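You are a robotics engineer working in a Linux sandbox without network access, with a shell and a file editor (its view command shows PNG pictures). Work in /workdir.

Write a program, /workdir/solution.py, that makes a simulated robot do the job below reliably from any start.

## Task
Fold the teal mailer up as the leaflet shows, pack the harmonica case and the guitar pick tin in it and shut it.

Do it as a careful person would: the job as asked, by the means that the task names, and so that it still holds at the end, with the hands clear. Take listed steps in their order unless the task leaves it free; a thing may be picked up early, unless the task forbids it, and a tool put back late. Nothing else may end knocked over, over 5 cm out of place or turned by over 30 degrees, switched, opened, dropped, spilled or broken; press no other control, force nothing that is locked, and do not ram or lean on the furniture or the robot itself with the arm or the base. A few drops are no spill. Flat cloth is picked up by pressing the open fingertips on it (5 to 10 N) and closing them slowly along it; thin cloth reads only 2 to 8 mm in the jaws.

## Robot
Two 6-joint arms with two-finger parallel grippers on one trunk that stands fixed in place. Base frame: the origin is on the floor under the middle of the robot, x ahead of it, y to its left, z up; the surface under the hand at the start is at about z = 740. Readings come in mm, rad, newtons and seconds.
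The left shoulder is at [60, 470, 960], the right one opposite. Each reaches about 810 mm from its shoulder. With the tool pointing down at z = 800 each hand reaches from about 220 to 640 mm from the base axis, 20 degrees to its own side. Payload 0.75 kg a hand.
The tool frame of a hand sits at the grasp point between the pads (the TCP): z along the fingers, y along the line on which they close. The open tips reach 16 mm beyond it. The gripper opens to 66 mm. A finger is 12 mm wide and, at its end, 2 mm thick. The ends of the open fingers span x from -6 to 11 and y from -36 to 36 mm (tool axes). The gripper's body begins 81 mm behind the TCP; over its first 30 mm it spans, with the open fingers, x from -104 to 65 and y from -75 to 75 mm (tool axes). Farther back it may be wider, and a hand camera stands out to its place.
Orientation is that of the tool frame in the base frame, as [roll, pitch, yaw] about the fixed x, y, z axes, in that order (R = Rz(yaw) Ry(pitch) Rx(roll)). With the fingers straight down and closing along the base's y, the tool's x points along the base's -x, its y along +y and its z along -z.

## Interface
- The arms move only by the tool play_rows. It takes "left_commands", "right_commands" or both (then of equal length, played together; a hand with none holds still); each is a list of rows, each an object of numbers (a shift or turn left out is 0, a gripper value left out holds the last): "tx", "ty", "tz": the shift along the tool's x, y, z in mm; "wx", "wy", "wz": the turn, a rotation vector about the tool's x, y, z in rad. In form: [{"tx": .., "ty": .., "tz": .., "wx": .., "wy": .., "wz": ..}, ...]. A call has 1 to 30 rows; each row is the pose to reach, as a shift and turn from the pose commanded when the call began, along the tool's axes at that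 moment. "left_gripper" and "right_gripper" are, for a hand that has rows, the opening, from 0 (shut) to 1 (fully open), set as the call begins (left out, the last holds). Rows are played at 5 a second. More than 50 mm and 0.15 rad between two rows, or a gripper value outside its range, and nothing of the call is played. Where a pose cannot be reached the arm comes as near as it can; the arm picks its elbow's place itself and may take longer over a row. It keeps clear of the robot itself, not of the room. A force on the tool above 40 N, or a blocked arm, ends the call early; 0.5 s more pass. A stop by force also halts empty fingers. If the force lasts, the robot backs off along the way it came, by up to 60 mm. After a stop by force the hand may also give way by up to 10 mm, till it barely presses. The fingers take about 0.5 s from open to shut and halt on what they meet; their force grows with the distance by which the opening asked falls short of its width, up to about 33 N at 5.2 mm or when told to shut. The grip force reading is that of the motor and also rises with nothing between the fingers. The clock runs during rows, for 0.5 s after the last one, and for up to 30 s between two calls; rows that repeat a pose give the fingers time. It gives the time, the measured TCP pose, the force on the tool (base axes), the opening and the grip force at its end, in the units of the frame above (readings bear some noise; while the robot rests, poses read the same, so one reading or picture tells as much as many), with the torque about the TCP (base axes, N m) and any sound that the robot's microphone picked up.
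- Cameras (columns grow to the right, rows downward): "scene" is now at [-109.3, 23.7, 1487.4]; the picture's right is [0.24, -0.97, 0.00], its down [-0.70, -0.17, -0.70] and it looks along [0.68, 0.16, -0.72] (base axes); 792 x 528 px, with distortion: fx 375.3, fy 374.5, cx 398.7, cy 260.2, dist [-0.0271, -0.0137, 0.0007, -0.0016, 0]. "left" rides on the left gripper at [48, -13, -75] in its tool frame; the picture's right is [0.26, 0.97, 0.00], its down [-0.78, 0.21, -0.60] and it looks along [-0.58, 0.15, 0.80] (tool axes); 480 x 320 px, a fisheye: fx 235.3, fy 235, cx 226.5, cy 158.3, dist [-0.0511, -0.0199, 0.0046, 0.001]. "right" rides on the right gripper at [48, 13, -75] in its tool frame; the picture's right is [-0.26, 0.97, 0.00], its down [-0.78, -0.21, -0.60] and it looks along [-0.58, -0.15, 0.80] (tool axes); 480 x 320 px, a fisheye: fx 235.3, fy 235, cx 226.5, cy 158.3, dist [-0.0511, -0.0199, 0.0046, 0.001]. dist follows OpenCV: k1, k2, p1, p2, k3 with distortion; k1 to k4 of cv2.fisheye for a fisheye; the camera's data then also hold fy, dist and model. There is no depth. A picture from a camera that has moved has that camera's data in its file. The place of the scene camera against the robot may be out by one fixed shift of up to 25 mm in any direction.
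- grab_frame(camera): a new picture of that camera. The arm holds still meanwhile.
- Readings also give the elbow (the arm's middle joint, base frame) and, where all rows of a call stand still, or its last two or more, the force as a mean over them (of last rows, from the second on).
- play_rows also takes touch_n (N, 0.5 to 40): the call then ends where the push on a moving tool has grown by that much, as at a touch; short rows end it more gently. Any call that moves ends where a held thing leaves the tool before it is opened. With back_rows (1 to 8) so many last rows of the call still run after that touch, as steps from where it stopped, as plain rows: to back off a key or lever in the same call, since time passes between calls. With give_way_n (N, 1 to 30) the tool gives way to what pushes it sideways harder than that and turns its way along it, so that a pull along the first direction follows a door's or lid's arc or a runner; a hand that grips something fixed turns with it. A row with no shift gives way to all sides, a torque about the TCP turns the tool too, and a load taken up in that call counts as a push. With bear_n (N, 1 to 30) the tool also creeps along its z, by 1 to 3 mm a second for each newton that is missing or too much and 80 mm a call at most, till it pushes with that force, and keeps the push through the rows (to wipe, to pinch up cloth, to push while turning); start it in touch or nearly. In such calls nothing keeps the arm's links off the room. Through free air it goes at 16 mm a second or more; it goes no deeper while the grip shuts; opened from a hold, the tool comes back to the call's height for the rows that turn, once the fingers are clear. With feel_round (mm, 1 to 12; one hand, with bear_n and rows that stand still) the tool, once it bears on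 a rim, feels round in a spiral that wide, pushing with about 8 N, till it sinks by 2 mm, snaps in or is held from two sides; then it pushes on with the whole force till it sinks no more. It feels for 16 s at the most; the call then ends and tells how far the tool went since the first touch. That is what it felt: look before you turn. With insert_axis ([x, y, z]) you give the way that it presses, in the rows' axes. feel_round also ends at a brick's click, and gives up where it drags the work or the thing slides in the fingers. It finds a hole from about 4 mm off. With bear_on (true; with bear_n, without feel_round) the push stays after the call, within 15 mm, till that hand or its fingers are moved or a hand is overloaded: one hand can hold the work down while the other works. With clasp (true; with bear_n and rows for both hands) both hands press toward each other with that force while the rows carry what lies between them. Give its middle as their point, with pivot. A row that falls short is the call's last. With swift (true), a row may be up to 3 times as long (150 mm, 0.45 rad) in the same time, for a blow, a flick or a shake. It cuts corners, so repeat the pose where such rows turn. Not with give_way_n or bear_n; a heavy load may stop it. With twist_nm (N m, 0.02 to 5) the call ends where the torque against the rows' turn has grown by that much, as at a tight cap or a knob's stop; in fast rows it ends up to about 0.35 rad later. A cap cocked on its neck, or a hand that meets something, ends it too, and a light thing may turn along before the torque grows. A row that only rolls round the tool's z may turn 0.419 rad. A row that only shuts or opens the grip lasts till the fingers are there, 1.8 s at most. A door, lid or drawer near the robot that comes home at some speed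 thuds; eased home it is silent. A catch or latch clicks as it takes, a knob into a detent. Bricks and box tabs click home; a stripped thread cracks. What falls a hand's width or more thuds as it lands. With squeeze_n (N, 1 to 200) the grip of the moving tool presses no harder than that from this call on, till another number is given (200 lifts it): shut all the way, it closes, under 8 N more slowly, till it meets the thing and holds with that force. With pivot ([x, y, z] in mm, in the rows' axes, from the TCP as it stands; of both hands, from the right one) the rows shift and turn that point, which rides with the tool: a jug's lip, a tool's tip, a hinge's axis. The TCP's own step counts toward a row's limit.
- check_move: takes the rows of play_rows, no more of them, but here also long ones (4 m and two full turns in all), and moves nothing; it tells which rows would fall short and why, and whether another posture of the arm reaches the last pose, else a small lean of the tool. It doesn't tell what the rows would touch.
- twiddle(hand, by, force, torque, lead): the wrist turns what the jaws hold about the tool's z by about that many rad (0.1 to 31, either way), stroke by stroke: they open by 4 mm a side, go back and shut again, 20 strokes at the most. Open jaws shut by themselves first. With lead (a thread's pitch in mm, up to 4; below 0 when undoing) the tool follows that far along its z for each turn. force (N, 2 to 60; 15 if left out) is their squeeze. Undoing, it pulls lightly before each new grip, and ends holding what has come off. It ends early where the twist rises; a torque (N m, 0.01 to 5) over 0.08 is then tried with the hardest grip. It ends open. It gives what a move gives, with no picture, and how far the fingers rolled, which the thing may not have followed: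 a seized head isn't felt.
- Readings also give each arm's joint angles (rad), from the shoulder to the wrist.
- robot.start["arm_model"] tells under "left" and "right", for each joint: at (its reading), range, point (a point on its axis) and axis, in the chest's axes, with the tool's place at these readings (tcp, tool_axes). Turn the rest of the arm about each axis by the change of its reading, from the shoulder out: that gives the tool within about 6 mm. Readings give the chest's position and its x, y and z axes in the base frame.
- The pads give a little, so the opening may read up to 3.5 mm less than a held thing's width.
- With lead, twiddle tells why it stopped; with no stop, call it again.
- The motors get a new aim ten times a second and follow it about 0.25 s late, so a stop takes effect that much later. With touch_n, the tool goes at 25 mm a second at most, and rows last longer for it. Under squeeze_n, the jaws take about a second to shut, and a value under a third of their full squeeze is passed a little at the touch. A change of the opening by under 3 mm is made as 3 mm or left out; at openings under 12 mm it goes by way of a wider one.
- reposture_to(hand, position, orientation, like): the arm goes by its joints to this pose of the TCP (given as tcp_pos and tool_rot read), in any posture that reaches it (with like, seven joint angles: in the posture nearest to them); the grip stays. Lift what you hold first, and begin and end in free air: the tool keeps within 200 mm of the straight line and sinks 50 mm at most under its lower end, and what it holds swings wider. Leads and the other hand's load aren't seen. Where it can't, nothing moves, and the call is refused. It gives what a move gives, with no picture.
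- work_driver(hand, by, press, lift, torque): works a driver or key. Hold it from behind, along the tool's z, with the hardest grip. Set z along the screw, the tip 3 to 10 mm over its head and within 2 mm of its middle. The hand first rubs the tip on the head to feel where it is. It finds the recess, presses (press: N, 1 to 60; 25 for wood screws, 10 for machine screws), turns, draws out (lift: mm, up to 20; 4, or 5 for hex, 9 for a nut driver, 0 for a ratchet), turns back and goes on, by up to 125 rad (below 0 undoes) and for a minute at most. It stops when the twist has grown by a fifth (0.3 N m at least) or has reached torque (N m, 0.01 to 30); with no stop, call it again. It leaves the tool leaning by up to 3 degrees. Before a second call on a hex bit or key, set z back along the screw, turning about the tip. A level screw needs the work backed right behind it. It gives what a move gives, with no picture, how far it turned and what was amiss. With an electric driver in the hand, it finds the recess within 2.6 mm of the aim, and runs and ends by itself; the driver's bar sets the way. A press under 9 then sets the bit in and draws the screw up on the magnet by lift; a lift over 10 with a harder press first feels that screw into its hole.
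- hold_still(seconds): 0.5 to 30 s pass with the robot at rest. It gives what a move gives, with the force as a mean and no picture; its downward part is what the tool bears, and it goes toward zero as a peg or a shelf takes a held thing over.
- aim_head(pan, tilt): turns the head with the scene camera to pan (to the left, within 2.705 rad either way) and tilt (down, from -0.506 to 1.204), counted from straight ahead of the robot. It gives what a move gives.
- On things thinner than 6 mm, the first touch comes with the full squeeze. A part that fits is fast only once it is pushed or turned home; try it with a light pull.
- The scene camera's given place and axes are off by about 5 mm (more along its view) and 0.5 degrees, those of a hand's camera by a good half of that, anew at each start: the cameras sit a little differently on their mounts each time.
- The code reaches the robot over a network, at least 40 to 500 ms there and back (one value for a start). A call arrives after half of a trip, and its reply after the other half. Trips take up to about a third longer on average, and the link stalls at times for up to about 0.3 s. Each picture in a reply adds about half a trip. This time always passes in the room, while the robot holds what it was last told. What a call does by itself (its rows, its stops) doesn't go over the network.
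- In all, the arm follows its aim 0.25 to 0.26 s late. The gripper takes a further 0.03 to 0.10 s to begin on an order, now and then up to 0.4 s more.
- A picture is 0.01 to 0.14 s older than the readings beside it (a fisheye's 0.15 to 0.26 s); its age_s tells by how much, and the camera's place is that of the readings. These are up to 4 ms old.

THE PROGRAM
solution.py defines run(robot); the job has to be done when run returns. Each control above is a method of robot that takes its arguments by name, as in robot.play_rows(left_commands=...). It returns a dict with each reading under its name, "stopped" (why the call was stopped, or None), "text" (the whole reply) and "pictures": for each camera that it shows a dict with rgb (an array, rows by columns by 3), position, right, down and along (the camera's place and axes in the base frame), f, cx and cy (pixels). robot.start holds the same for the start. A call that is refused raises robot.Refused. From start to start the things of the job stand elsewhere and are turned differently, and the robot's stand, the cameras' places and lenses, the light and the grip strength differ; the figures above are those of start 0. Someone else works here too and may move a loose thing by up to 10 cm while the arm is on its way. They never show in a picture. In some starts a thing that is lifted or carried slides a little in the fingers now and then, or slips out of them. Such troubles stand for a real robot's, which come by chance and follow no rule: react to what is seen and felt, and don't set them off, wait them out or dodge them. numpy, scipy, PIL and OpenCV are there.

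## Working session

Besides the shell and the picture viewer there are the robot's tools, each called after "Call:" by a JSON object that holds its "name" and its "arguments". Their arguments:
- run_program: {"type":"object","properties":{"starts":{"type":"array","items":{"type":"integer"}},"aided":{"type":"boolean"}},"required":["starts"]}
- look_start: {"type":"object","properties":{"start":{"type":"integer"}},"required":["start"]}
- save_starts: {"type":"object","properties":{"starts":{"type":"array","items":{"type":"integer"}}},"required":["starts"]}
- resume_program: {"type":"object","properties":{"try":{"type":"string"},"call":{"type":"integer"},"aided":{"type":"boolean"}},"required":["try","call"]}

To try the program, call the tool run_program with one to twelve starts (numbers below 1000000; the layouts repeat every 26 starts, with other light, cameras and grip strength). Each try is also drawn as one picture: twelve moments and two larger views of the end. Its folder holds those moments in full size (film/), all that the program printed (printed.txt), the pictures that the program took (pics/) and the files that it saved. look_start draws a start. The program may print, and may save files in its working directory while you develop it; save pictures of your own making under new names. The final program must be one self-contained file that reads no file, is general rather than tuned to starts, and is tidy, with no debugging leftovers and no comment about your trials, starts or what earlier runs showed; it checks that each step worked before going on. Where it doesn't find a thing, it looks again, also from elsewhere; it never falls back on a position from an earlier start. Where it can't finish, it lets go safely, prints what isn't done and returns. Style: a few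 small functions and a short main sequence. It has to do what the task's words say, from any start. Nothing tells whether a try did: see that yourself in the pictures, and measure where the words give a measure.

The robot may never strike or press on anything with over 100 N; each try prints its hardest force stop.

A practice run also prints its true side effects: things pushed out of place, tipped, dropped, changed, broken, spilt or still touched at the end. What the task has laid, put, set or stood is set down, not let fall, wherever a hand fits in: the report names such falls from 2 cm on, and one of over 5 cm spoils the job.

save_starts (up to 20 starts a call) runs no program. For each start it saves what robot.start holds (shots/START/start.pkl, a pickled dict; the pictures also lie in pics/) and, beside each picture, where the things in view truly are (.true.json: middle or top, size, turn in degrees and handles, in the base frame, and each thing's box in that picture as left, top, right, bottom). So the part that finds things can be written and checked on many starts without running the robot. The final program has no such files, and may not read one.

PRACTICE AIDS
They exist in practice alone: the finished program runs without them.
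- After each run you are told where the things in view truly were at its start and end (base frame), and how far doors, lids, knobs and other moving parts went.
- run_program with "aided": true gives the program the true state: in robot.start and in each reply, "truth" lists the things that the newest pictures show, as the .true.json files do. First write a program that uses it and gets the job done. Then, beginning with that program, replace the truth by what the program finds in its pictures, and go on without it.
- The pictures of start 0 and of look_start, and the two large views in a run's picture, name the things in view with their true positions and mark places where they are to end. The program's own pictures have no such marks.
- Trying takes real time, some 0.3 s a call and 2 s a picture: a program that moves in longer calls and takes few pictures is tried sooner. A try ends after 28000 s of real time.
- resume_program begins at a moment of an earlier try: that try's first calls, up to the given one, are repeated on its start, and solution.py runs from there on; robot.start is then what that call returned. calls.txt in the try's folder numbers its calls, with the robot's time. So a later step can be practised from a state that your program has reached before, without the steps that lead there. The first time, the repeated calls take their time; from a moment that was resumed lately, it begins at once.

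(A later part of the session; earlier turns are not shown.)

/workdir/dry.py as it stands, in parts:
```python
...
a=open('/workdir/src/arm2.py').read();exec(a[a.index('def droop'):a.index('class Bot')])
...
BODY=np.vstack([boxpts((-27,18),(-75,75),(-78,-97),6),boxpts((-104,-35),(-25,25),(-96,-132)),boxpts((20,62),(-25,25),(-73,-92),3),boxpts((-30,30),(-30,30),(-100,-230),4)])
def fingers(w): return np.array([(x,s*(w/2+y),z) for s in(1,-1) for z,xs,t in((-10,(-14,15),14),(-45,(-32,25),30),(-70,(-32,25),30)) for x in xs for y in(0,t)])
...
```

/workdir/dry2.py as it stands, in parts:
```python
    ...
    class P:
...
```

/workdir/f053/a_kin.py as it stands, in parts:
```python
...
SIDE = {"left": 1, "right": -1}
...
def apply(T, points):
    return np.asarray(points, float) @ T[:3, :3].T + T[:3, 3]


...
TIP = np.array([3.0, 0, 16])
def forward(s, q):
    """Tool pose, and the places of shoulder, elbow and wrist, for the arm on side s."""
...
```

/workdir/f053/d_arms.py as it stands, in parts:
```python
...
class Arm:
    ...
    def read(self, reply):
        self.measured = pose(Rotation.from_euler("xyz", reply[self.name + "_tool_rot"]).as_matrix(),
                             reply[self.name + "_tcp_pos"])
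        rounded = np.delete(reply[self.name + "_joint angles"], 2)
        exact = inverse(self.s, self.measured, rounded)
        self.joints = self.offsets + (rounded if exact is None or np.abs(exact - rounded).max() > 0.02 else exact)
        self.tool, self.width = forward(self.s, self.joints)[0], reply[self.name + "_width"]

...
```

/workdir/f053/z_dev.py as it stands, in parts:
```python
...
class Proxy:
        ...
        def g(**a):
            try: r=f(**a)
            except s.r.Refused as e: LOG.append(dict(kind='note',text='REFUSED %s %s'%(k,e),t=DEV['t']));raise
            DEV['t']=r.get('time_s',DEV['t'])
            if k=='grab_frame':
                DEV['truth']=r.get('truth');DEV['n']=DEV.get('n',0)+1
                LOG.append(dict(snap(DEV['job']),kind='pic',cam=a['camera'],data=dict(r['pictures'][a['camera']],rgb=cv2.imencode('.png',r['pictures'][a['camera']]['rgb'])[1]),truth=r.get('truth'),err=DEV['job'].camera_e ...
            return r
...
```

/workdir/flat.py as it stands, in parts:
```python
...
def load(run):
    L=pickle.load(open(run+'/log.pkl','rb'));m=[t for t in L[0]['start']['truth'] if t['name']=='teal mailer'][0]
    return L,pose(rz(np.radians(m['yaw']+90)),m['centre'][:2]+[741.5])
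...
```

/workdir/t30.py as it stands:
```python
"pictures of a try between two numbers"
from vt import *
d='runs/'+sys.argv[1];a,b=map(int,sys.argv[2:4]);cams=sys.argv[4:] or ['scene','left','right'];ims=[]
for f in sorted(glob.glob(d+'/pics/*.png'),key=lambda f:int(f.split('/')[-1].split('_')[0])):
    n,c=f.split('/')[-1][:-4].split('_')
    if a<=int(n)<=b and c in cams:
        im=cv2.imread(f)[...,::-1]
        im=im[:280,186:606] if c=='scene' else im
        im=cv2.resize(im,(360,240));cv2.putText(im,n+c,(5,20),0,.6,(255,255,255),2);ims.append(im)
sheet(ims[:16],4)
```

```bash
cd /workdir && sed -n 265,290p runs/056_start168/calls.txt | tr '\n' ';'; python3 t30.py 056_start168 302 321; cat dry2.py; ./rep 051_start104 'fold the front' | cut -c1-170 | tail -42
```

```text
265 400.4 s reposture_to;266 401.5 s play_rows;267 401.7 s grab_frame;268 402.1 s grab_frame;269 405.5 s reposture_to;270 406.4 s play_rows;271 408.0 s play_rows;272 411.6 s reposture_to;273 412.7 s play_rows;274 414.2 s play_rows;275 416.7 s reposture_to;276 418.0 s play_rows;277 418.2 s grab_frame;278 418.5 s grab_frame;279 418.8 s grab_frame;280 424.3 s play_rows;281 426.9 s reposture_to;282 428.4 s play_rows;283 429.6 s play_rows;284 430.9 s play_rows;285 431.1 s grab_frame;286 431.4 s grab_frame;287 435.6 s reposture_to;288 437.2 s play_rows;289 438.7 s play_rows;290 439.8 s play_rows;"dry run of the f/ build: python3 dry2.py starts... ; env ONLY=step prefix, ALL=1 also fingers"
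import sys,os,numpy as np,dry
from dry import *
DEPTH=[704,612,668,668,660,660,732,660,676,660,640,700,676,660,688,712,688,700,636,712,700,712,648,660,628,664]
for n in map(int,sys.argv[1:]):
    g={'__name__':'x'};exec(compile(open('/workdir/solution.py').read(),'sol','exec'),g);m=Mock(n);Mock.rep={};Mock.last={};G=g['DEV']
    g['JOINT_STIFFNESS']*=1e6;g['TRACE']=('-',);g['MISHAPS']=0
    class P:
        @property
        def ang(s): return dict(G['job'].angles,**G.get('ang',{}))
    m.proxy=P();m.B=lambda:G['job'].frame
    T={t['name']:np.r_[t['centre'][:2],np.radians(t['yaw']+90)] for t in m.r['truth'] if 'yaw' in t and 'centre' in t}
    class V: place=np.eye(4)
    g['Job'].view=lambda s,c:V();g['search_mailer']=lambda *a:T['teal mailer'];g['support']=lambda *a:np.array([200,0])
    g['fit_robot']=lambda s,sh,p:(p,dict.fromkeys(SIDE,np.zeros(6)),dict.fromkeys(['scene',*SIDE],np.zeros(6)))
    g['Job'].look=lambda j,*d:j.angles.update({'lid':-37,d[0]:68} if len(d)==1 and d[0].endswith('wing') else {'lid':-40,'back':84} if len(d)==1 and d[0].endswith('back ear') else {'back':89} if j.angles['left inner']==90 else {});g['free_depth']=lambda v:DEPTH[n];g['find_item']=lambda v,k,*a:T[k];m.check_move=lambda **k:dict(text='')
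    g['fit_mailer']=lambda v,p,a,r:(p,a);seen=[]
    def fp(v,k,B):
        if np.linalg.norm(T[k][:2]-B[:2,3])<70: seen.append(k);return (-19,27,-32) if len(seen)<3 else (-43,0,-32)
    g['find_packed']=fp;g['lid_gap']=lambda *a:0
    oldp=m.panels;m.panels=lambda *a:oldp(*a) if os.environ.get('PANELS') and G['step'].startswith(tuple(os.environ.get('ONLY','').split(','))) else 0
    old=m.play_rows;held={};where={}
    def play(**a):
        r=old(**a);r['time_s']=m.n
        for h,(k,v) in zip(SIDE,g['ITEMS'].items()):
            if h+'_gripper' in a:
                if a[h+'_gripper']==0:
                    if a.get('squeeze_n')==16: r['heard']='click '*4
                    if 18<a.get('squeeze_n',200)<25: held[h]=m.T[h][:2,3]-T[k][:2]
                    r[h+'_width']=m.r[h+'_width']=v[1][1] if h in held else 3
                elif h in held: T[k]=np.r_[m.T[h][:2,3]-held.pop(h),T[k][2]]
        return r
    m.play_rows=play;g['pickle']=type('p',(),{'dump':lambda *a:0});g['open']=lambda *a:0;m.grab_frame=lambda camera:dict(pictures=m.start['pictures'])
    oi=g['Job'].swing
    def sw(j,arm,goal):
        q=g['inverse'](arm.s,goal,g['EASY_WRIST'])
        if q is not None:
            f=q.copy();f[3]-=np.pi*np.sign(q[3]);f[4]*=-1;f[5]-=np.pi*np.sign(q[5]);d=np.abs(f-g['EASY_WRIST']).sum()-np.abs(q-g['EASY_WRIST']).sum()
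            if d<1: print('   branch margin',G['step'],arm.name,round(d,2),q[3:].round(1))
        return oi(j,arm,goal)
    g['Job'].swing=sw
    g['run'](m);W={e['t']:e for e in g['LOG'] if e['kind']=='move'}
    print('== start',n,m.n,'calls',m.rows,'rows',*[e['text'][-300:] for e in g['LOG'] if e['kind']=='note'])
    for k,v in m.rep.items():
        o={}
        for d,c in v:
            if c in W and W[c]['step'].startswith(tuple(os.environ.get('ONLY','').split(','))): o[W[c]['where']]=min(d,o.get(W[c]['where'],d))
        if o and (os.environ.get('PANELS') or '/' not in k) and 'sing' not in k: print('  ',k+':',' '.join('%s(%g)'%(a,round(b,2 if abs(b)<1 else 0)) for a,b in o.items()))
   270 fold_front:17   l -126,57,96 lag 1,-1,1 F -1,3,0 w65.8
   271 fold_front:18   l -102,41,34 lag 1,-0,-1 F -5,4,4 w0.0
   276 bend:14         l 1,50,36 lag 0,0,0 F -0,1,2 w0.0 r 33,45,4 lag 0,-0,0 F -0,1,0 w0.0
  !! 276 MISHAP fold the front wall: Mishap('stopped in row 22 (right hand): the force on the tool passed its limit at 40 N (the readings are from after the stop); the co
   278                 l -1,48,36 lag 2,2,-0 F -0,-1,2 w7.8
   279                 l -60,85,91 lag 0,-2,2 F 3,-2,-3 w8.0
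   284                 l -95,216,141 lag 1,1,-1 F 3,-1,-2 w8.0
   285                 l -95,216,141 lag 1,1,-1 F 2,-1,-2 w65.8
   286                
   287                 r -1,50,105 lag -0,-1,1 F 2,-5,-2 w0.0
   290                 r -73,232,141 lag -1,1,-1 F 3,-1,-2 w0.0
   291                 r -73,232,142 lag -1,1,-2 F 3,-1,-1 w65.8
 291 fold front wall        427 12 -8 e0,0,0 | FR 78 BA 86 lfe -10 rfe -9 rw -0  
   298 slide:10        l -128,196,141 lag 1,1,-1 F 2,-1,-1 w0.0 r -60,249,142 lag -2,0,-2 F 2,-1,-2 w0.0
   300 slide:12        l 0,125,62 lag -0,0,1 F -4,2,0 w0.0
   302 slide:12        r 1,124,63 lag -1,1,-0 F -1,3,1 w0.0
   303 slide:13        l -1,125,11 lag 1,-0,1 F 0,-1,1 w0.0 r 1,124,12 lag -1,1,-0 F 0,-1,2 w0.0
   304 slide:14        l -0,125,3 lag 0,-0,-1 F -4,2,5 w0.0 r 1,124,5 lag -1,1,-3 F 0,1,4 w0.0
   305 slide:15        l 1,125,3 lag -1,0,-1 F -2,2,10 w0.0 r 1,124,4 lag -1,1,-2 F 0,-0,11 w0.0
   307 slide:18        l 1,124,3 lag -0,0,0 F -2,1,15 w0.0 r 2,124,4 lag -0,0,0 F -0,1,16 w0.0
   309 slide:21        l -32,111,3 lag 1,-1,0 F 5,-0,6 w0.0 r 5,137,4 lag 1,-1,0 F 0,-5,5 w0.0
   310 slide:25        l -0,126,3 lag 1,-1,-1 F 4,-3,-3 w0.0 r 2,124,5 lag -0,-1,-1 F 2,-0,-2 w0.0
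   311 slide:26        l -15,137,60 lag 2,1,-1 F 3,-3,-2 w0.0 r -12,136,62 lag -1,0,-1 F 3,-3,-2 w0.0
   314 slide:27        l -82,224,141 lag -0,1,-1 F 3,-1,-2 w0.0
   316 slide:27        r -82,224,141 lag 0,1,-1 F 3,-2,-2 w0.0
   318 slide:27        l -82,224,141 lag -0,1,-1 F 0,0,-1 w66.0 r -83,225,141 lag 1,0,-1 F 1,-2,-1 w66.0
 318 fold front wall        416 2 -2 e0,0,0 |   
   320 fold_front:14   r -78,229,142 lag 1,0,-2 F 3,-1,-2 w0.0
   322 fold_front:14   r -1,50,105 lag -1,-1,-0 F -4,5,0 w0.0
   324 fold_front:14   r 34,41,13 lag -3,4,-1 F -0,-0,1 w0.0
   325 fold_front:14   r 32,45,4 lag -1,0,-2 F -0,0,2 w0.0
   326 fold_front:14   r 32,45,4 lag -0,0,0 F 2,-0,18 w0.0
 326 fold front wall        416 2 -2 e0,0,0 | ro -3  
   330 fold_front:17   l -110,61,111 lag -0,-1,1 F -2,3,2 w66.0
   332 fold_front:18   l -79,43,51 lag 1,-2,2 F -1,2,1 w0.0
   336 bend:14         l -0,49,35 lag -8,-8,-1 F -11,8,15 w0.0
   341 bend:16        
   345 bend:17         l -76,42,53 lag 1,-1,-0 F 0,0,-3 w0.0
   346 fold_front:21   l -104,58,113 lag -1,0,1 F 2,-5,-2 w0.0
   349 fold_front:22   l -93,219,141 lag -0,1,-1 F 4,-2,-1 w0.0
   350 fold_front:22   l -93,219,142 lag 0,1,-2 F 2,-1,-2 w66.0
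 350 fold front wall        417 2 -2 e0,0,0 | FR 89 lfe -26 rfe -24  
```

View /workdir/v/a.png

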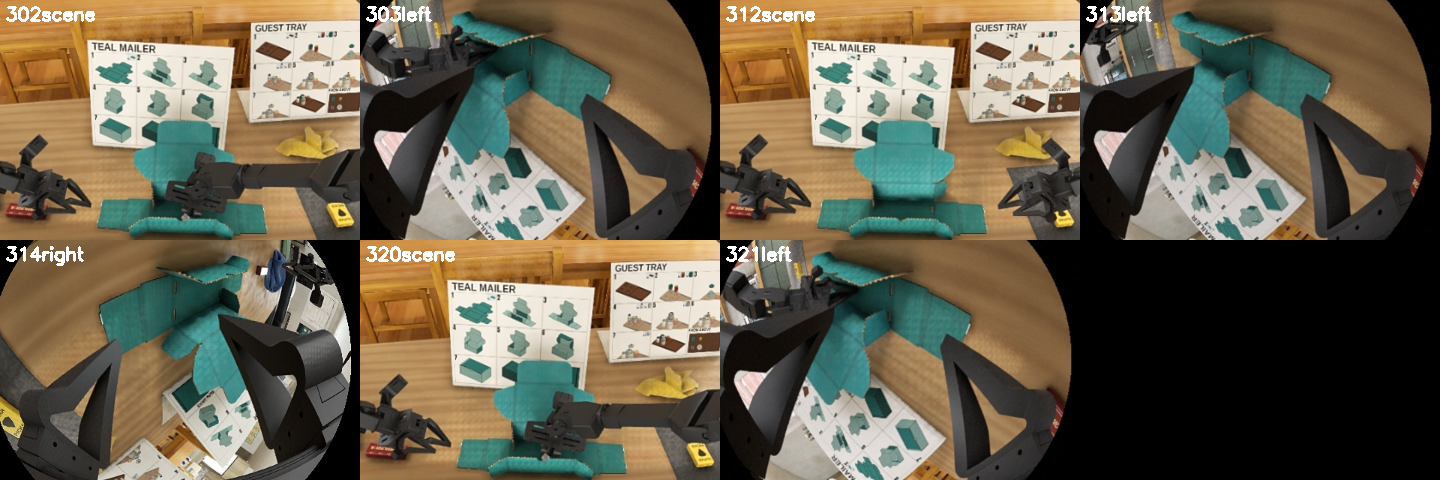

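```bash
cd /workdir && sed -i 's/v\[1\]\[1\] if h in held/v[1] if h in held/' dry2.py && ./build "MISHAPS=9" && python3 dry2.py 12 | cut -c1-900; cat dry.py; python3 - <<'E'
import os;os.chdir('/workdir')
from vt import *
for r in sorted(glob.glob('runs/05[017]*/log.pkl')):
    L=pickle.load(open(r,'rb'));o=[]
    for i,e in enumerate(L):
        if e['kind']=='move' and 'front ear' in e['step'] and e['where']=='crimp_ear:15':
            h=e['step'].split()[2];a=e['arms'][h];o.append('%s %.1fs tip %s F %s'%(h[0],e['t']-L[i-1]['t'],apply(a['tool'],TIP).round(),np.round(e['reply'][h+'_contact_force'])))
        if e['kind']=='note' and 'REFUSED' in e['text']: o.append('REF '+L[i+1].get('where',''))
    print(r[5:-8],*o)
E
```

```text
   branch margin fold the back wall right 0.38 [ 2.  -0.3 -0.6]
   branch margin fold the left back ear left 0.86 [ 1.3  1.2 -2. ]
   branch margin fold the tuck flap left 0.91 [1.7 1.4 1.6]
   branch margin fold the left wing left 0.09 [ 1.8  1.4 -1.9]
   branch margin fold the right wing right 0.05 [-1.3 -1.4  1.2]
   branch margin shut the lid right 0.99 [ 2.   1.1 -1.3]
The mailer is packed and shut.
== start 12 475 calls 5219 rows
   l table: get_under:10(5) raise_wall:14(4) raise_wall:16(2) crimp_ear:17(4) crimp_ear:18(4) crimp_ear:20(3) crimp_ear:23(5) crimp_ear:24(5) crimp_ear:25(6)
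   l jump: get_under:8(-0.32) fold_sides:10(-0.34) fold_sides:21(-0.34)
   hands f+-rail: bend:14(25) bend:17(25)
   hands f--rail: bend:14(20) bend:17(21) raise_side:24(28)
   r table: crimp_ear:16(1) crimp_ear:17(0.69) crimp_ear:18(0.69) crimp_ear:20(-0.67) crimp_ear:23(4) crimp_ear:24(4) crimp_ear:25(5) crimp_ear:32(6) crimp_ear:33(6) get_under:10(5)
   hands rail-f-: raise_side:24(28)
   r jump: fold_sides:10(-0.34) fold_sides:21(-0.34)
   hands rail-rail: click_tabs:3(26) click_tabs:9(26) click_tabs:10(26) fold_sides:18(26) fold_sides:19(27)
"kinematic dry run of solution.py: joint limits, wrist singularity, table / plate / other-arm clearance"
import pickle,sys,json,os,numpy as np
from scipy.spatial import cKDTree
exec(open('/workdir/src/kin.py').read())
a=open('/workdir/src/arm2.py').read();exec(a[a.index('def droop'):a.index('class Bot')])
def boxpts(x,y,z,n=4): return np.array([(a,b,c) for a in np.linspace(*x,n) for b in np.linspace(*y,n) for c in np.linspace(*z,n)])
BODY=np.vstack([boxpts((-27,18),(-75,75),(-78,-97),6),boxpts((-104,-35),(-25,25),(-96,-132)),boxpts((20,62),(-25,25),(-73,-92),3),boxpts((-30,30),(-30,30),(-100,-230),4)])
def fingers(w): return np.array([(x,s*(w/2+y),z) for s in(1,-1) for z,xs,t in((-10,(-14,15),14),(-45,(-32,25),30),(-70,(-32,25),30)) for x in xs for y in(0,t)])
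exec(open('/workdir/src/model.py').read())
import cv2
def rect(u0,u1,v0,v1): return [(u0,v0),(u1,v0),(u1,v1),(u0,v1)]
POLY={'base':rect(-54,54,-88,88),'front':rect(-118,-54,-85,85),'back':rect(54,119,-85,85),'lid':rect(119,223.4,-77,77),'flap':rect(223.4,282,-72,72)}
for _h,_s in SIDE.items():
    ear=[(57.5,85),(57.5,134),(101.5,134),(115.3,110),(116.5,85)]
    for n,p in (('outer',rect(-55.5,55.5,88.3,153.3)),('top',rect(-52,52,153.3,160)),('inner',rect(-51,51,160,225)),('back ear',ear),('front ear',[(-u,v) for u,v in ear]),('wing',[(123,77),(124.5,86),(141,112),(166,132),(199.5,132),(218,77)])): POLY[_h+' '+n]=[(u,v*_s) for u,v in p]
def sdist(poly,P):
    A=np.array(poly,float);E=np.roll(A,-1,0)-A;N=np.c_[E[:,1],-E[:,0]];N/=np.linalg.norm(N,axis=1)[:,None];N*=np.sign(((A-A.mean(0))*N).sum(1))[:,None]
    d=((P[:,None,:2]-A)*N).sum(2).max(1);z=np.abs(P[:,2]-1.5)-1.5
    return np.where((d>0)&(z>0),np.hypot(d,z),np.maximum(d,z))
def dense(x,y,z,d=4): return np.stack(np.meshgrid(*[np.linspace(*r,int(abs(r[1]-r[0])/d)+2) for r in(x,y,z)]),-1).reshape(-1,3)
import functools
@functools.lru_cache(200)
def parts(h,w):
    s=SIDE[h];o={'rail':dense((-27,18),(-75,75),(-78,-97)),'d405':dense((-104,-35),(-22,22),(-96,-132),5),'cam':dense((25,60),(-s*28,s*2),(-73,-90)),'body':dense((-30,30),(-30,30),(-100,-230),7)}
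    for f in(1,-1):
        P=[]
        for z in np.arange(6,-71,-3.):
            P.append(dense((np.interp(-z,[-16,45],[-3,-32]),np.interp(-z,[-16,45],[9,25])),(f*w/2,f*(w/2+np.interp(-z,[-16,45],[2,30]))),(z,z),4)[::2])
        o['f+' if f==s else 'f-']=np.vstack(P)
    return o
class Mock:
    proxy=None;last={};rep={};marks=[]
    def panels(s,h,t,w):
        if s.proxy is None: return
        A=s.proxy.ang;a={k:s.last.get(k,0)*(1-t)+v*t for k,v in A.items()};T=inv(s.B())@forward(SIDE[h],s.a[h]);key=(h,round(s.r[h+'_width']))
        if key not in s.cache: s.cache[key]=parts(*key)
        for n,poly in POLY.items():
            M=inv(folded(n,a))@T
            for k,P in s.cache[key].items():
                if sdist(poly,apply(M,P.mean(0)[None]))[0]>100: continue
                d=sdist(poly,apply(M,P)).min();name='%s %s/%s'%(h[0],k,n.replace('left','l').replace('right','r'))
                if d<(0 if k[0]=='f' else 5) and not(k[0]=='f' and (n=='base' or s.a[h] is not None and forward(SIDE[h],s.a[h])[2,3]<755)): w.setdefault(name,[]).append((round(d),round(t,1)))
    cache={}
    def B(s):
        m=[t for t in s.r['truth'] if t['name']=='teal mailer'][0]
        if s.proxy is not None and 'moved' in s.proxy.__dict__:
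            B=s.proxy.__dict__.pop('moved');m['centre']=[B[0,3],B[1,3],741];m['yaw']=np.degrees(np.arctan2(B[1,0],B[0,0]))-90
        return pose(rz(np.radians(m['yaw']+90)),list(m['centre'][:2])+[740])
    class Refused(Exception): pass
    def __init__(s,n):
        s.start=pickle.load(open('/workdir/shots/%d/start.pkl'%n,'rb'));s.r={k:v for k,v in s.start.items() if k!='pictures'}
        s.r['truth']=s.start['truth']=json.load(open('/workdir/shots/%d/pics/000_scene.true.json'%n))['things'];s.n=0
        s.T={h:pose(Rot.from_euler('xyz',s.r[h+'_tool_rot']).as_matrix(),s.r[h+'_tcp_pos']) for h in SIDE}
        s.q={h:np.delete(s.r[h+'_joint angles'],2) for h in SIDE};s.rows=0;s.a=dict(s.q)
    def pts(s,h):
        T,sh,el,wr=forward(SIDE[h],s.a[h],True);return np.vstack([apply(T,np.vstack([BODY,fingers(s.r[h+'_width'])]))])
    def play_rows(s,**a):
        pw={};s.n+=1;T0=dict(s.T);hs=[h for h in SIDE if h+'_commands' in a];w={}
        def note(k,v,lim):
            if v<lim: w[k]=round(min(w.get(k,v),v),2)
        for h in hs:
            if h+'_gripper' in a: s.r[h+'_width']=66*a[h+'_gripper']
        for i in range(len(a[hs[0]+'_commands'])):
            s.rows+=1
            for h in hs:
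                r=a[h+'_commands'][i];T=T0[h]@pose(turn([r.get(k,0) for k in('wx','wy','wz')]),[r.get(k,0) for k in('tx','ty','tz')])
                D=inv(s.T[h])@T;assert 'q' in r or np.linalg.norm(D[:3,3])<50 and np.linalg.norm(rotvec(D[:3,:3]))<.15,('row too long',s.n,i,h)
                q=r['q'] if 'q' in r else inverse(SIDE[h],T,s.q[h]);note(h[0]+' jump',-np.abs(q-s.q[h]).max(),-.3);s.q[h]=q;s.T[h]=T;sg,bd=droop(SIDE[h],q);s.a[h]=np.clip(s.a[h],q+sg-bd,q+sg+bd)
                note(h[0]+' limit%d'%np.minimum(q-Q_LOW,Q_HIGH-q).argmin(),np.minimum(q-Q_LOW,Q_HIGH-q).min(),.12);note(h[0]+' sing',abs(q[4])+('q' in r),.12);note(h[0]+' elbow',q[2]-UPPER_BEND,.45)
                P=s.pts(h);note(h[0]+' table',P[:,2].min()-740,6);m=P[:,0]<195
                if m.any(): note(h[0]+' plate',P[m,2].min()-833,10)
            for h in SIDE: s.panels(h,(i+1)/len(a[hs[0]+'_commands']),pw)
            if cKDTree(s.pts('left')).query(s.pts('right'))[0].min()<60:
                PP={h:{k:apply(forward(SIDE[h],s.a[h]),P[::3]) for k,P in parts(h,s.r[h+'_width']).items()} for h in SIDE}
                for k,P in PP['left'].items():
                    tr=cKDTree(P)
                    for k2,Q in PP['right'].items(): note('hands %s-%s'%(k,k2),tr.query(Q,distance_upper_bound=30)[0].min(),28)
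        if s.proxy: s.last=dict(s.proxy.ang)
        for k,v in pw.items():
            if os.environ.get('ALL') or k[2]!='f': s.rep.setdefault(k,[]).append((min(v)[0],s.n))
        for k,v in w.items(): s.rep.setdefault(k,[]).append((v,s.n))
        if os.environ.get('V'): print('   [call %d]'%s.n,{k:float(v) for k,v in w.items()},*[h[0]+str(s.q[h].round(1)) for h in hs])
        for h in hs:
            T=forward(SIDE[h],s.a[h]);s.r[h+'_tcp_pos']=list(T[:3,3]);s.r[h+'_tool_rot']=list(Rot.from_matrix(T[:3,:3]).as_euler('xyz'));s.r[h+'_joint angles']=list(np.insert(s.a[h],2,0))
        return dict(s.r,stopped=None,text='time_s')
    def hold_still(s,seconds): s.n+=1;return dict(s.r,stopped=None,text='time_s')
    def reposture_to(s,hand,position,orientation,like=None):
        T=pose(Rot.from_euler('xyz',orientation).as_matrix(),position);a=s.q[hand];c=inverse(SIDE[hand],T,np.delete(like,2));rows=[];n=max(2,int(np.abs(c-a).max()/.04),int(np.linalg.norm(T[:3,3]-s.T[hand][:3,3])/20))
        for i in range(n):
            D=inv(s.T[hand])@forward(SIDE[hand],a+(c-a)*(i+1)/n);rows.append(dict(zip(('tx','ty','tz','wx','wy','wz'),np.r_[D[:3,3],rotvec(D[:3,:3])]),q=a+(c-a)*(i+1)/n))
        return s.play_rows(**{hand+'_commands':rows})
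    def aim_head(s,**k): s.n+=1;return dict(s.r,stopped=None,text='time_s')
    def grab_frame(s,camera): s.n+=1;s.B();return dict(pictures=s.start['pictures'],truth=s.r['truth'])
if __name__=='__main__':
    g={'__name__':'x'};exec(open('/workdir/solution.py').read(),g);g['dump']=lambda:0
    if not os.environ.get('V'): g['print']=lambda *a,**k:(Mock.marks.append('%s:%d'%(a[0].strip().replace(' ','_'),m.n)) if a[1:2]==('',) else 0)
    m=Mock(int(sys.argv[1]) if len(sys.argv)>1 else 0);g['STIFF']=g['STIFF']*1e6
    try: g['run'](m)
    finally:
        for k,v in m.rep.items():
            c=[n for _,n in v];r=[];
            for n in c:
                if r and n-r[-1][1]<=3: r[-1][1]=n
                else: r.append([n,n])
            print('REP %s:'%k,' '.join('%d-%d(%g)'%(*x,min(d for d,n in v if x[0]<=n<=x[1])) for x in r))
        print('REP marks',' '.join(m.marks))
    print('ok',m.n,'calls',m.rows,'rows')
050_start10
050_start11
050_start12
050_start14
050_start15
050_start18
050_start19
050_start23
051_start104
051_start105
051_start106
051_start107
051_start108 REF fold_wing:13
051_start109
051_start110
051_start111
051_start112
051_start113
051_start117 REF  REF  REF 
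051_start120
057_start168 l 4.8s tip [327. 170. 786.] F [ 1. -1.  2.] REF crimp_ear:34
```

```bash
cd /workdir && python3 - <<'E'
import os;os.chdir('/workdir')
from vt import *
np.set_printoptions(precision=2)
for r in sorted(glob.glob('runs/05[017]*/log.pkl')):
    L=pickle.load(open(r,'rb'));o=[];last=None
    for i,e in enumerate(L):
        if e['kind']=='move':
            if 'left front ear' in e['step'] and e['where'].startswith('crimp_ear') and not last['where'].startswith('crimp_ear:1') and not last['where'].startswith('crimp_ear:2') and int(e['where'].split(':')[1])<17:
                h='left';a=e['arms'][h];o.append('%.1fs tip %s wrist %s q %s -> %s'%(e['t']-L[i-1]['t'],apply(a['tool'],TIP).round(),forward(1,a['joints'])[3].round(),last['arms'][h]['joints'][3:],a['joints']))
            last=e
    print(r[5:-8],*o)
E
```

```text
050_start10
050_start11
050_start12
050_start14
050_start15
050_start18
050_start19
050_start23
051_start104
051_start105
051_start106
051_start107
051_start108
051_start109
051_start110
051_start111
051_start112
051_start113
051_start117
051_start120
057_start168 4.8s tip [327. 170. 786.] wrist [323. 361. 886.] q [ 1.33  0.66 -0.89] -> [ 0.39  0.58  2.32 -1.29 -1.02  0.19]
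```

```bash
cd /workdir && python3 - <<'E'
import os;os.chdir('/workdir')
from vt import *
np.set_printoptions(precision=2)
for r in sorted(glob.glob('runs/05[017]*/log.pkl')):
    L=[e for e in pickle.load(open(r,'rb')) if e['kind']=='move'];o=[]
    for last,e in zip(L,L[1:]):
      for h in SIDE:
        a=e['arms'][h]
        if h+' front ear' in e['step'] and 760<apply(a['tool'],TIP)[2]<800 and apply(last['arms'][h]['tool'],TIP)[2]>860:
            o.append('%s %.1fs tip %s wr %s q %s'%(h[0],e['t']-last['t'],apply(a['tool'],TIP).round(),forward(SIDE[h],a['joints'])[3].round(),a['joints'][3:]))
    print(r[9:-8],*o)
E
```

```text
start10 l 4.3s tip [317. 171. 786.] wr [314. 362. 886.] q [-1.26 -1.03  0.17] r 4.1s tip [ 303. -159.  787.] wr [ 287. -350.  886.] q [-1.08 -1.03  0.13]
start11 l 4.5s tip [318. 169. 787.] wr [311. 360. 886.] q [-1.23 -1.03  0.17] r 4.5s tip [ 319. -162.  788.] wr [ 313. -353.  888.] q [-1.23 -1.01  0.21]
start12 l 4.7s tip [327. 176. 784.] wr [328. 367. 884.] q [-1.33 -1.03  0.19] r 4.4s tip [ 309. -154.  787.] wr [ 286. -344.  886.] q [-1.02 -1.02  0.13]
start14 l 5.4s tip [326. 174. 788.] wr [325. 365. 888.] q [-1.32 -1.03  0.24] r 5.3s tip [ 311. -158.  786.] wr [ 299. -349.  886.] q [-1.13 -1.02  0.18]
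start15 l 4.4s tip [313. 168. 785.] wr [305. 359. 886.] q [-1.2  -1.02  0.17] r 4.6s tip [ 315. -170.  786.] wr [ 309. -361.  887.] q [-1.23 -1.02  0.17]
start18 l 4.5s tip [321. 174. 786.] wr [317. 365. 885.] q [-1.27 -1.03  0.16] r 4.3s tip [ 305. -159.  786.] wr [ 289. -350.  886.] q [-1.09 -1.02  0.11]
start19 l 4.4s tip [317. 167. 784.] wr [312. 358. 884.] q [-1.24 -1.03  0.15] r 4.4s tip [ 302. -171.  784.] wr [ 284. -361.  884.] q [-1.09 -1.04  0.06]
start23 l 4.5s tip [323. 174. 784.] wr [323. 364. 884.] q [-1.31 -1.03  0.17] r 4.3s tip [ 313. -168.  781.] wr [ 293. -360.  879.] q [-1.09 -1.05 -0.07]
start104 l 4.6s tip [324. 172. 787.] wr [322. 363. 887.] q [-1.3  -1.03  0.19] r 4.1s tip [ 307. -163.  777.] wr [ 273. -352.  876.] q [-0.93 -1.05 -0.17]
start105 l 4.6s tip [326. 181. 787.] wr [332. 371. 888.] q [-1.39 -1.04  0.28] r 4.1s tip [ 308. -154.  787.] wr [ 290. -344.  888.] q [-1.06 -1.01  0.14]
start106 l 5.1s tip [321. 174. 786.] wr [313. 365. 885.] q [-1.24 -1.03  0.12] r 4.7s tip [ 310. -162.  785.] wr [ 289. -352.  885.] q [-1.06 -1.02  0.04]
start107 l 4.3s tip [314. 171. 786.] wr [309. 362. 886.] q [-1.23 -1.03  0.17] r 4.2s tip [ 314. -166.  787.] wr [ 308. -357.  887.] q [-1.22 -1.02  0.21]
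start108 l 5.9s tip [334. 188. 788.] wr [339. 379. 888.] q [-1.42 -1.04  0.28] l 5.7s tip [351. 176. 785.] wr [348. 367. 885.] q [-1.37 -1.02  0.19] r 5.6s tip [ 313. -165.  786.] wr [ 302. -356.  885.] q [-1.16 -1.03  0.14]
start109 l 5.8s tip [333. 179. 784.] wr [333. 370. 885.] q [-1.35 -1.03  0.2 ] r 5.3s tip [ 306. -160.  785.] wr [ 282. -350.  885.] q [-1.02 -1.02  0.08]
start110 l 5.0s tip [329. 168. 786.] wr [319. 360. 886.] q [-1.24 -1.02  0.17] r 5.0s tip [ 324. -163.  786.] wr [ 315. -354.  887.] q [-1.21 -1.01  0.19]
start111 l 5.0s tip [322. 183. 784.] wr [320. 373. 885.] q [-1.31 -1.03  0.2 ] r 4.8s tip [ 317. -152.  785.] wr [ 301. -342.  886.] q [-1.1  -1.    0.14]
start112 l 4.4s tip [316. 170. 785.] wr [314. 361. 885.] q [-1.27 -1.03  0.18] r 4.0s tip [ 302. -165.  784.] wr [ 277. -354.  884.] q [-1.01 -1.04 -0.  ]
start113 l 5.8s tip [324. 179. 786.] wr [329. 370. 887.] q [-1.37 -1.04  0.25] r 5.3s tip [ 307. -159.  789.] wr [ 292. -349.  888.] q [-1.1  -1.02  0.18]
start117 l 5.0s tip [318. 169. 785.] wr [310. 360. 886.] q [-1.22 -1.02  0.14] r 4.8s tip [ 311. -165.  788.] wr [ 296. -356.  887.] q [-1.12 -1.02  0.1 ]
start120 l 5.0s tip [328. 175. 784.] wr [321. 366. 884.] q [-1.27 -1.03  0.13] r 4.8s tip [ 316. -161.  785.] wr [ 295. -351.  884.] q [-1.07 -1.02  0.07]
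start168 l 4.8s tip [327. 170. 786.] wr [323. 361. 886.] q [-1.29 -1.02  0.19]
```

```bash
cd /workdir && cat > t31.py <<'E'
"lowest fingertip in swings (joint interpolation)"
from vt import *
S={}
for r in sorted(sum([glob.glob('runs/%s*/log.pkl'%a) for a in sys.argv[1:]],[])):
    L=[e for e in pickle.load(open(r,'rb')) if e['kind']=='move'];kinds=[l.split()[3] for l in open(r[:-7]+'calls.txt') if l.split()[3] in('play_rows','reposture_to','hold_still')]
    for last,e in zip(L,L[1:]):
      for h in SIDE:
        a,b=last['arms'][h]['joints'],e['arms'][h]['joints'];w=e['arms'][h]['width']/2+2
        if 'row' not in e['reply']['text'][:0] and np.abs(a-b).max()>.3:
            z=np.array([apply(forward(SIDE[h],q)[0],[[3,w,16],[3,-w,16]])[:,2].min()-740 for q in np.linspace(a,b,40)])
            if z.min()<min(z[0],z[-1])-3 and z.min()<70: S.setdefault((e['step'],e['where'],h),[]).append((z.min(),min(z[0],z[-1]),z.argmin()/39))
for k,v in S.items(): v=np.array(v);print(*k,len(v),'min z',np.percentile(v[:,0],[0,50,100]),'end z %.0f at %.2f'%tuple(np.median(v[:,1:],0)))
E
python3 t31.py 051
```

```text
find the mailer survey:7 left 24 min z [39.8 53.7 67. ] end z 87 at 0.31
find the mailer survey:7 right 24 min z [40.  53.6 66.9] end z 88 at 0.31
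fold the front wall  left 1 min z [54.1 54.1 54.1] end z 91 at 0.51
fold the left front ear fold_ear:16 left 10 min z [35.9 37.4 43.9] end z 44 at 0.79
fold the right front ear fold_ear:16 right 12 min z [17.3 34.6 39.3] end z 44 at 0.67
raise the right side raise_side:19 right 12 min z [0.1 1.3 3.3] end z 14 at 0.69
raise the left side raise_side:19 left 12 min z [-1.6 -0.   3.8] end z 14 at 0.67
fold the side walls fold_sides:13 left 12 min z [16.2 17.6 19.7] end z 33 at 0.64
fold the side walls fold_sides:13 right 12 min z [15.2 17.5 18.8] end z 33 at 0.69
fold the side walls fold_sides:32 left 12 min z [10.6 12.2 15.8] end z 40 at 0.46
fold the side walls fold_sides:32 right 12 min z [ 9.5 11.6 13.6] end z 40 at 0.41
fold the back wall slide:21 right 2 min z [-2.1 -1.4 -0.8] end z 3 at 0.46
fold the right wing fold_wing:9 right 5 min z [69.1 69.4 69.6] end z 94 at 0.23
fold the right wing fold_wing:13 right 4 min z [69.3 69.9 70. ] end z 117 at 0.77
fold the back wall slide:21 left 1 min z [0.1 0.1 0.1] end z 3 at 0.51
fold the right front ear  right 1 min z [67. 67. 67.] end z 84 at 0.62
```

```bash
cd /workdir && sed -n 302,306p runs/056_start168/calls.txt | tr '\n' ';'; python3 - <<'E'
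import os;os.chdir('/workdir')
from vt import *
np.set_printoptions(precision=2)
d='runs/056_start168/pics/'
for n in('279_left','303_left','313_left','321_left'):
    j=json.load(open(d+n+'.json'));print(n,np.array(j['position']),np.array(j['along']))
a=cv2.imread(d+'302_scene.png')[150:300,160:640,::-1];b=cv2.imread(d+'312_scene.png')[150:300,160:640,::-1]
c=np.hstack([cv2.imread(d+n+'.png')[...,::-1] for n in('303_left','313_left','321_left')])
cv2.imwrite('v/a.png',np.vstack([cv2.resize(np.vstack([a,b]),None,fx=3,fy=3,interpolation=cv2.INTER_CUBIC),c])[...,::-1])
L=pickle.load(open('runs/057_start168/log.pkl','rb'))
for e in L:
    if e['kind']=='note': print(e)
E
```

```text
302 458.3 s play_rows;303 460.8 s play_rows;304 464.8 s reposture_to;305 465.9 s play_rows;306 466.1 s grab_frame;279_left [273.  281.3 937. ] [ 0.73 -0.49 -0.47]
303_left [273.5 281.4 936.4] [ 0.74 -0.48 -0.47]
313_left [274.4 281.9 936.9] [ 0.74 -0.49 -0.47]
321_left [274.4 281.9 936.9] [ 0.74 -0.49 -0.47]
{'kind': 'note', 'text': 'MISHAP move the pick tin aside: Mishap("the guitar pick tin isn\'t in the fingers")', 't': 74.5}
{'kind': 'note', 'text': 'REFUSED reposture_to it found no way there; nothing moved', 't': 439.5}
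```

View /workdir/v/a.png

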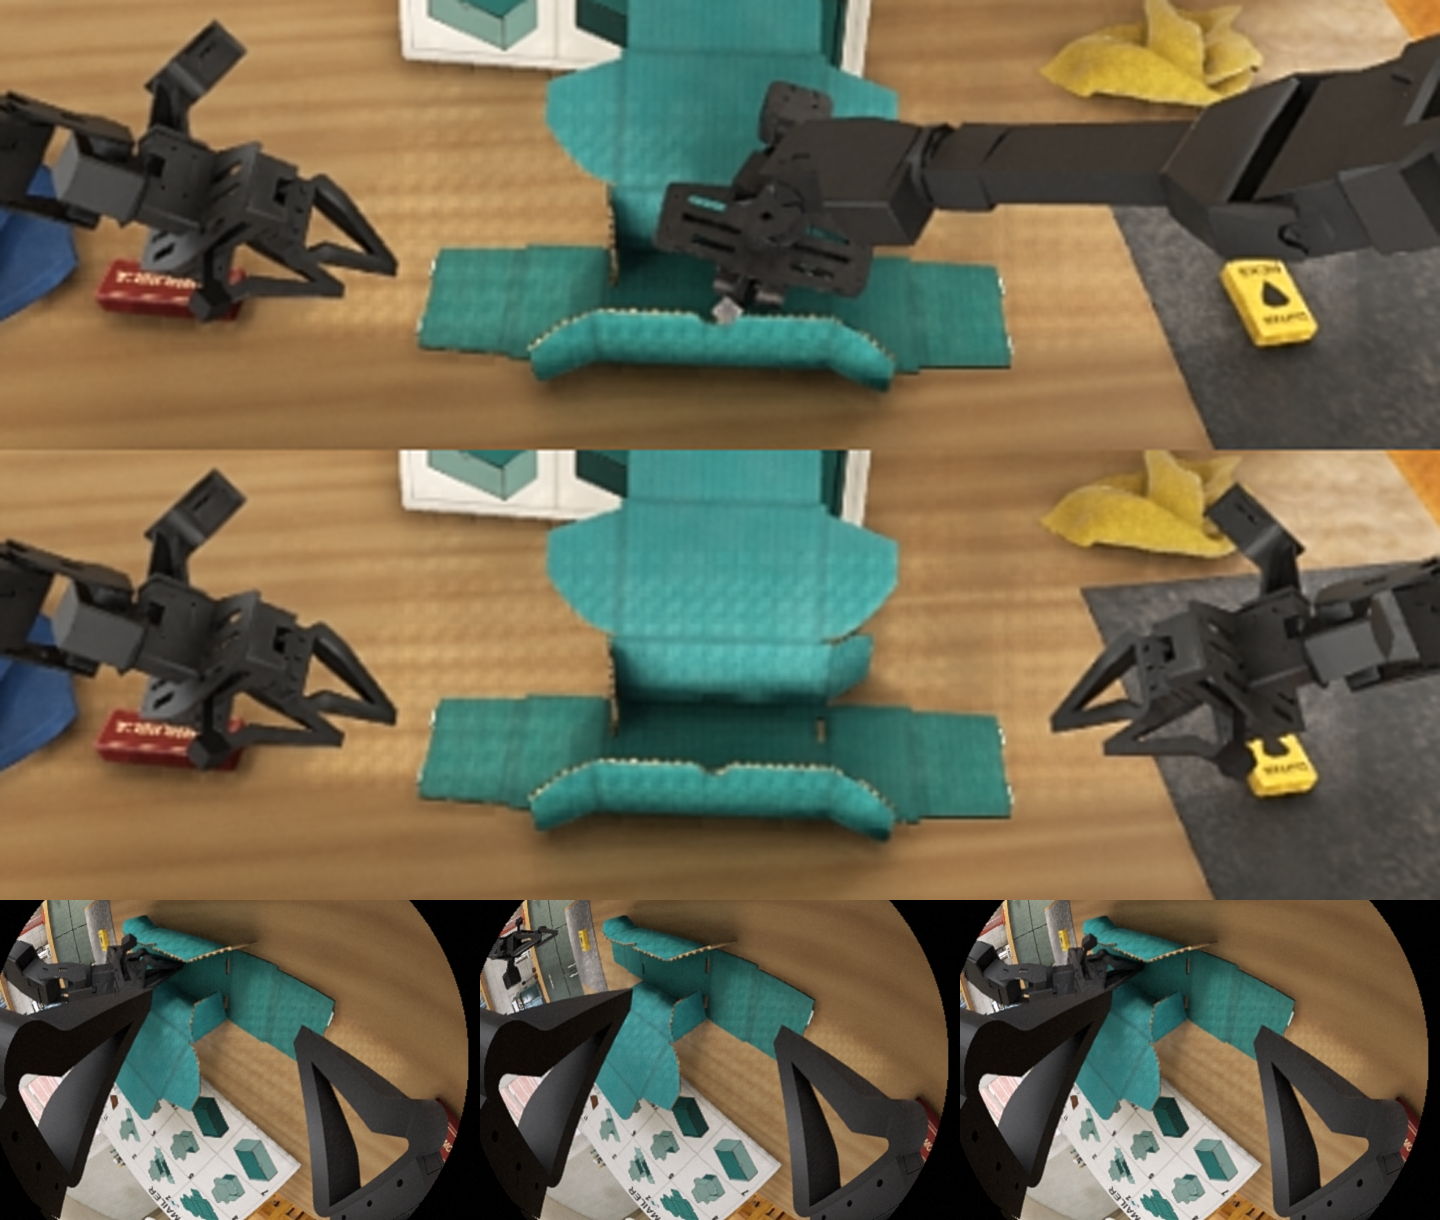

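```bash
cd /workdir && cat > t32.py <<'E'
"all swings of a dry run: lowest end, joint travel, sink, nearness to the plate"
import sys,re
src=open('/workdir/dry2.py').read()
src=src.replace("        return oi(j,arm,goal)\n","""        if q is not None and np.abs(q-arm.joints).max()>.05:
            import traceback;st=[f.name for f in traceback.extract_stack() if f.filename=='sol' and f.name not in('_','swing','once','attempt','run')]
            Ts=[g['forward'](arm.s,x)[0] for x in np.linspace(arm.joints,q,30)];Z=np.array([t[2,3]-740 for t in Ts]);P=np.vstack([apply(t,np.vstack([BODY,fingers(66),[[3,36,16],[3,-36,16]]])) for t in Ts])
            d=np.hypot(np.maximum(0,P[:,0]-185),np.maximum(0,P[:,2]-833)).min()
            if min(Z[0],Z[-1])<95: print('%-28s %-5s %-22s ends %3.0f %3.0f sink %2.0f lowest %3.0f plate %3.0f travel %.1f'%(G['step'],arm.name,'/'.join(st[-2:]),Z[0],Z[-1],min(Z[0],Z[-1])-Z.min(),P[:,2].min()-740,d,np.abs(q-arm.joints).max()))
        return oi(j,arm,goal)
""").replace("if d<1: print(","if 0: print(")
exec(src[:src.index("    for k,v in m.rep")])
E
python3 t32.py 12
```

```text
move the pick tin aside      right park/pick              ends 152  93 sink  0 lowest  76 plate 110 travel 1.3
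fold the back wall           left  square/slide           ends 152  79 sink  0 lowest  58 plate 110 travel 1.3
fold the back wall           right square/slide           ends 152  79 sink  0 lowest  58 plate 110 travel 1.2
fold the back wall           left  slide/home             ends  75 152 sink  0 lowest  56 plate 110 travel 1.4
fold the back wall           right slide/home             ends  76 152 sink  0 lowest  55 plate 110 travel 1.3
fold the back wall           left  get_under/flick        ends 152  65 sink  0 lowest  45 plate 110 travel 1.5
fold the back wall           left  raise_wall/home        ends  82 152 sink  0 lowest  30 plate 110 travel 0.9
fold the back wall           left  square/slide           ends 152  79 sink  0 lowest  59 plate 110 travel 1.3
fold the back wall           right square/slide           ends 152  79 sink  0 lowest  59 plate 110 travel 1.3
fold the back wall           left  slide/home             ends  75 152 sink  0 lowest  56 plate 110 travel 1.4
fold the back wall           right slide/home             ends  75 152 sink  0 lowest  56 plate 110 travel 1.4
fold the front wall          left  get_under/flick        ends 152  65 sink  0 lowest  45 plate  86 travel 1.7
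fold the left back ear       left  fold_ear/crimp_ear     ends 152  56 sink  0 lowest  29 plate 110 travel 1.1
fold the left back ear       left  crimp_ear/home         ends  53 152 sink  0 lowest  26 plate 110 travel 1.3
fold the left front ear      left  fold_ear/crimp_ear     ends 152  53 sink  3 lowest  27 plate  36 travel 2.5
fold the left front ear      left  crimp_ear/home         ends  59 152 sink  0 lowest  35 plate 105 travel 2.7
fold the right back ear      right fold_ear/crimp_ear     ends 152  51 sink  0 lowest  22 plate 110 travel 1.1
fold the right back ear      right crimp_ear/home         ends  55 152 sink  0 lowest  26 plate 110 travel 1.2
fold the right front ear     right fold_ear/crimp_ear     ends 152  53 sink  3 lowest  27 plate  36 travel 2.5
fold the right front ear     right crimp_ear/home         ends  59 152 sink  0 lowest  35 plate 105 travel 2.7
raise the right side         right get_under/flick        ends 152  65 sink  0 lowest  45 plate 110 travel 1.4
raise the left side          left  get_under/flick        ends 152  65 sink  0 lowest  45 plate 110 travel 1.4
fold the side walls          left  fold_sides             ends 152  92 sink  0 lowest  51 plate 110 travel 0.5
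fold the side walls          right fold_sides             ends 152  92 sink  0 lowest  51 plate 110 travel 0.5
fold the side walls          left  fold_sides/home        ends  74 152 sink  0 lowest  33 plate 110 travel 0.6
fold the side walls          right fold_sides/home        ends  74 152 sink  0 lowest  33 plate 110 travel 0.6
pack the pick tin            right put_in/pick            ends 152  93 sink  0 lowest  75 plate 110 travel 1.3
shut the lid                 right hold_by_wall/hold      ends 152  89 sink  0 lowest  43 plate 103 travel 0.6
shut the lid                 right let_go/home            ends  87 152 sink  0 lowest  42 plate 103 travel 0.6
shut the lid                 right hold_by_wall/hold      ends 152  89 sink  0 lowest  43 plate 110 travel 0.6
shut the lid                 right let_go/home            ends  88 152 sink  0 lowest  42 plate 110 travel 0.6
shut the lid                 left  is_shut/home           ends  85 152 sink  0 lowest  48 plate 110 travel 1.2
The mailer is packed and shut.
== start 12 475 calls 5219 rows
```

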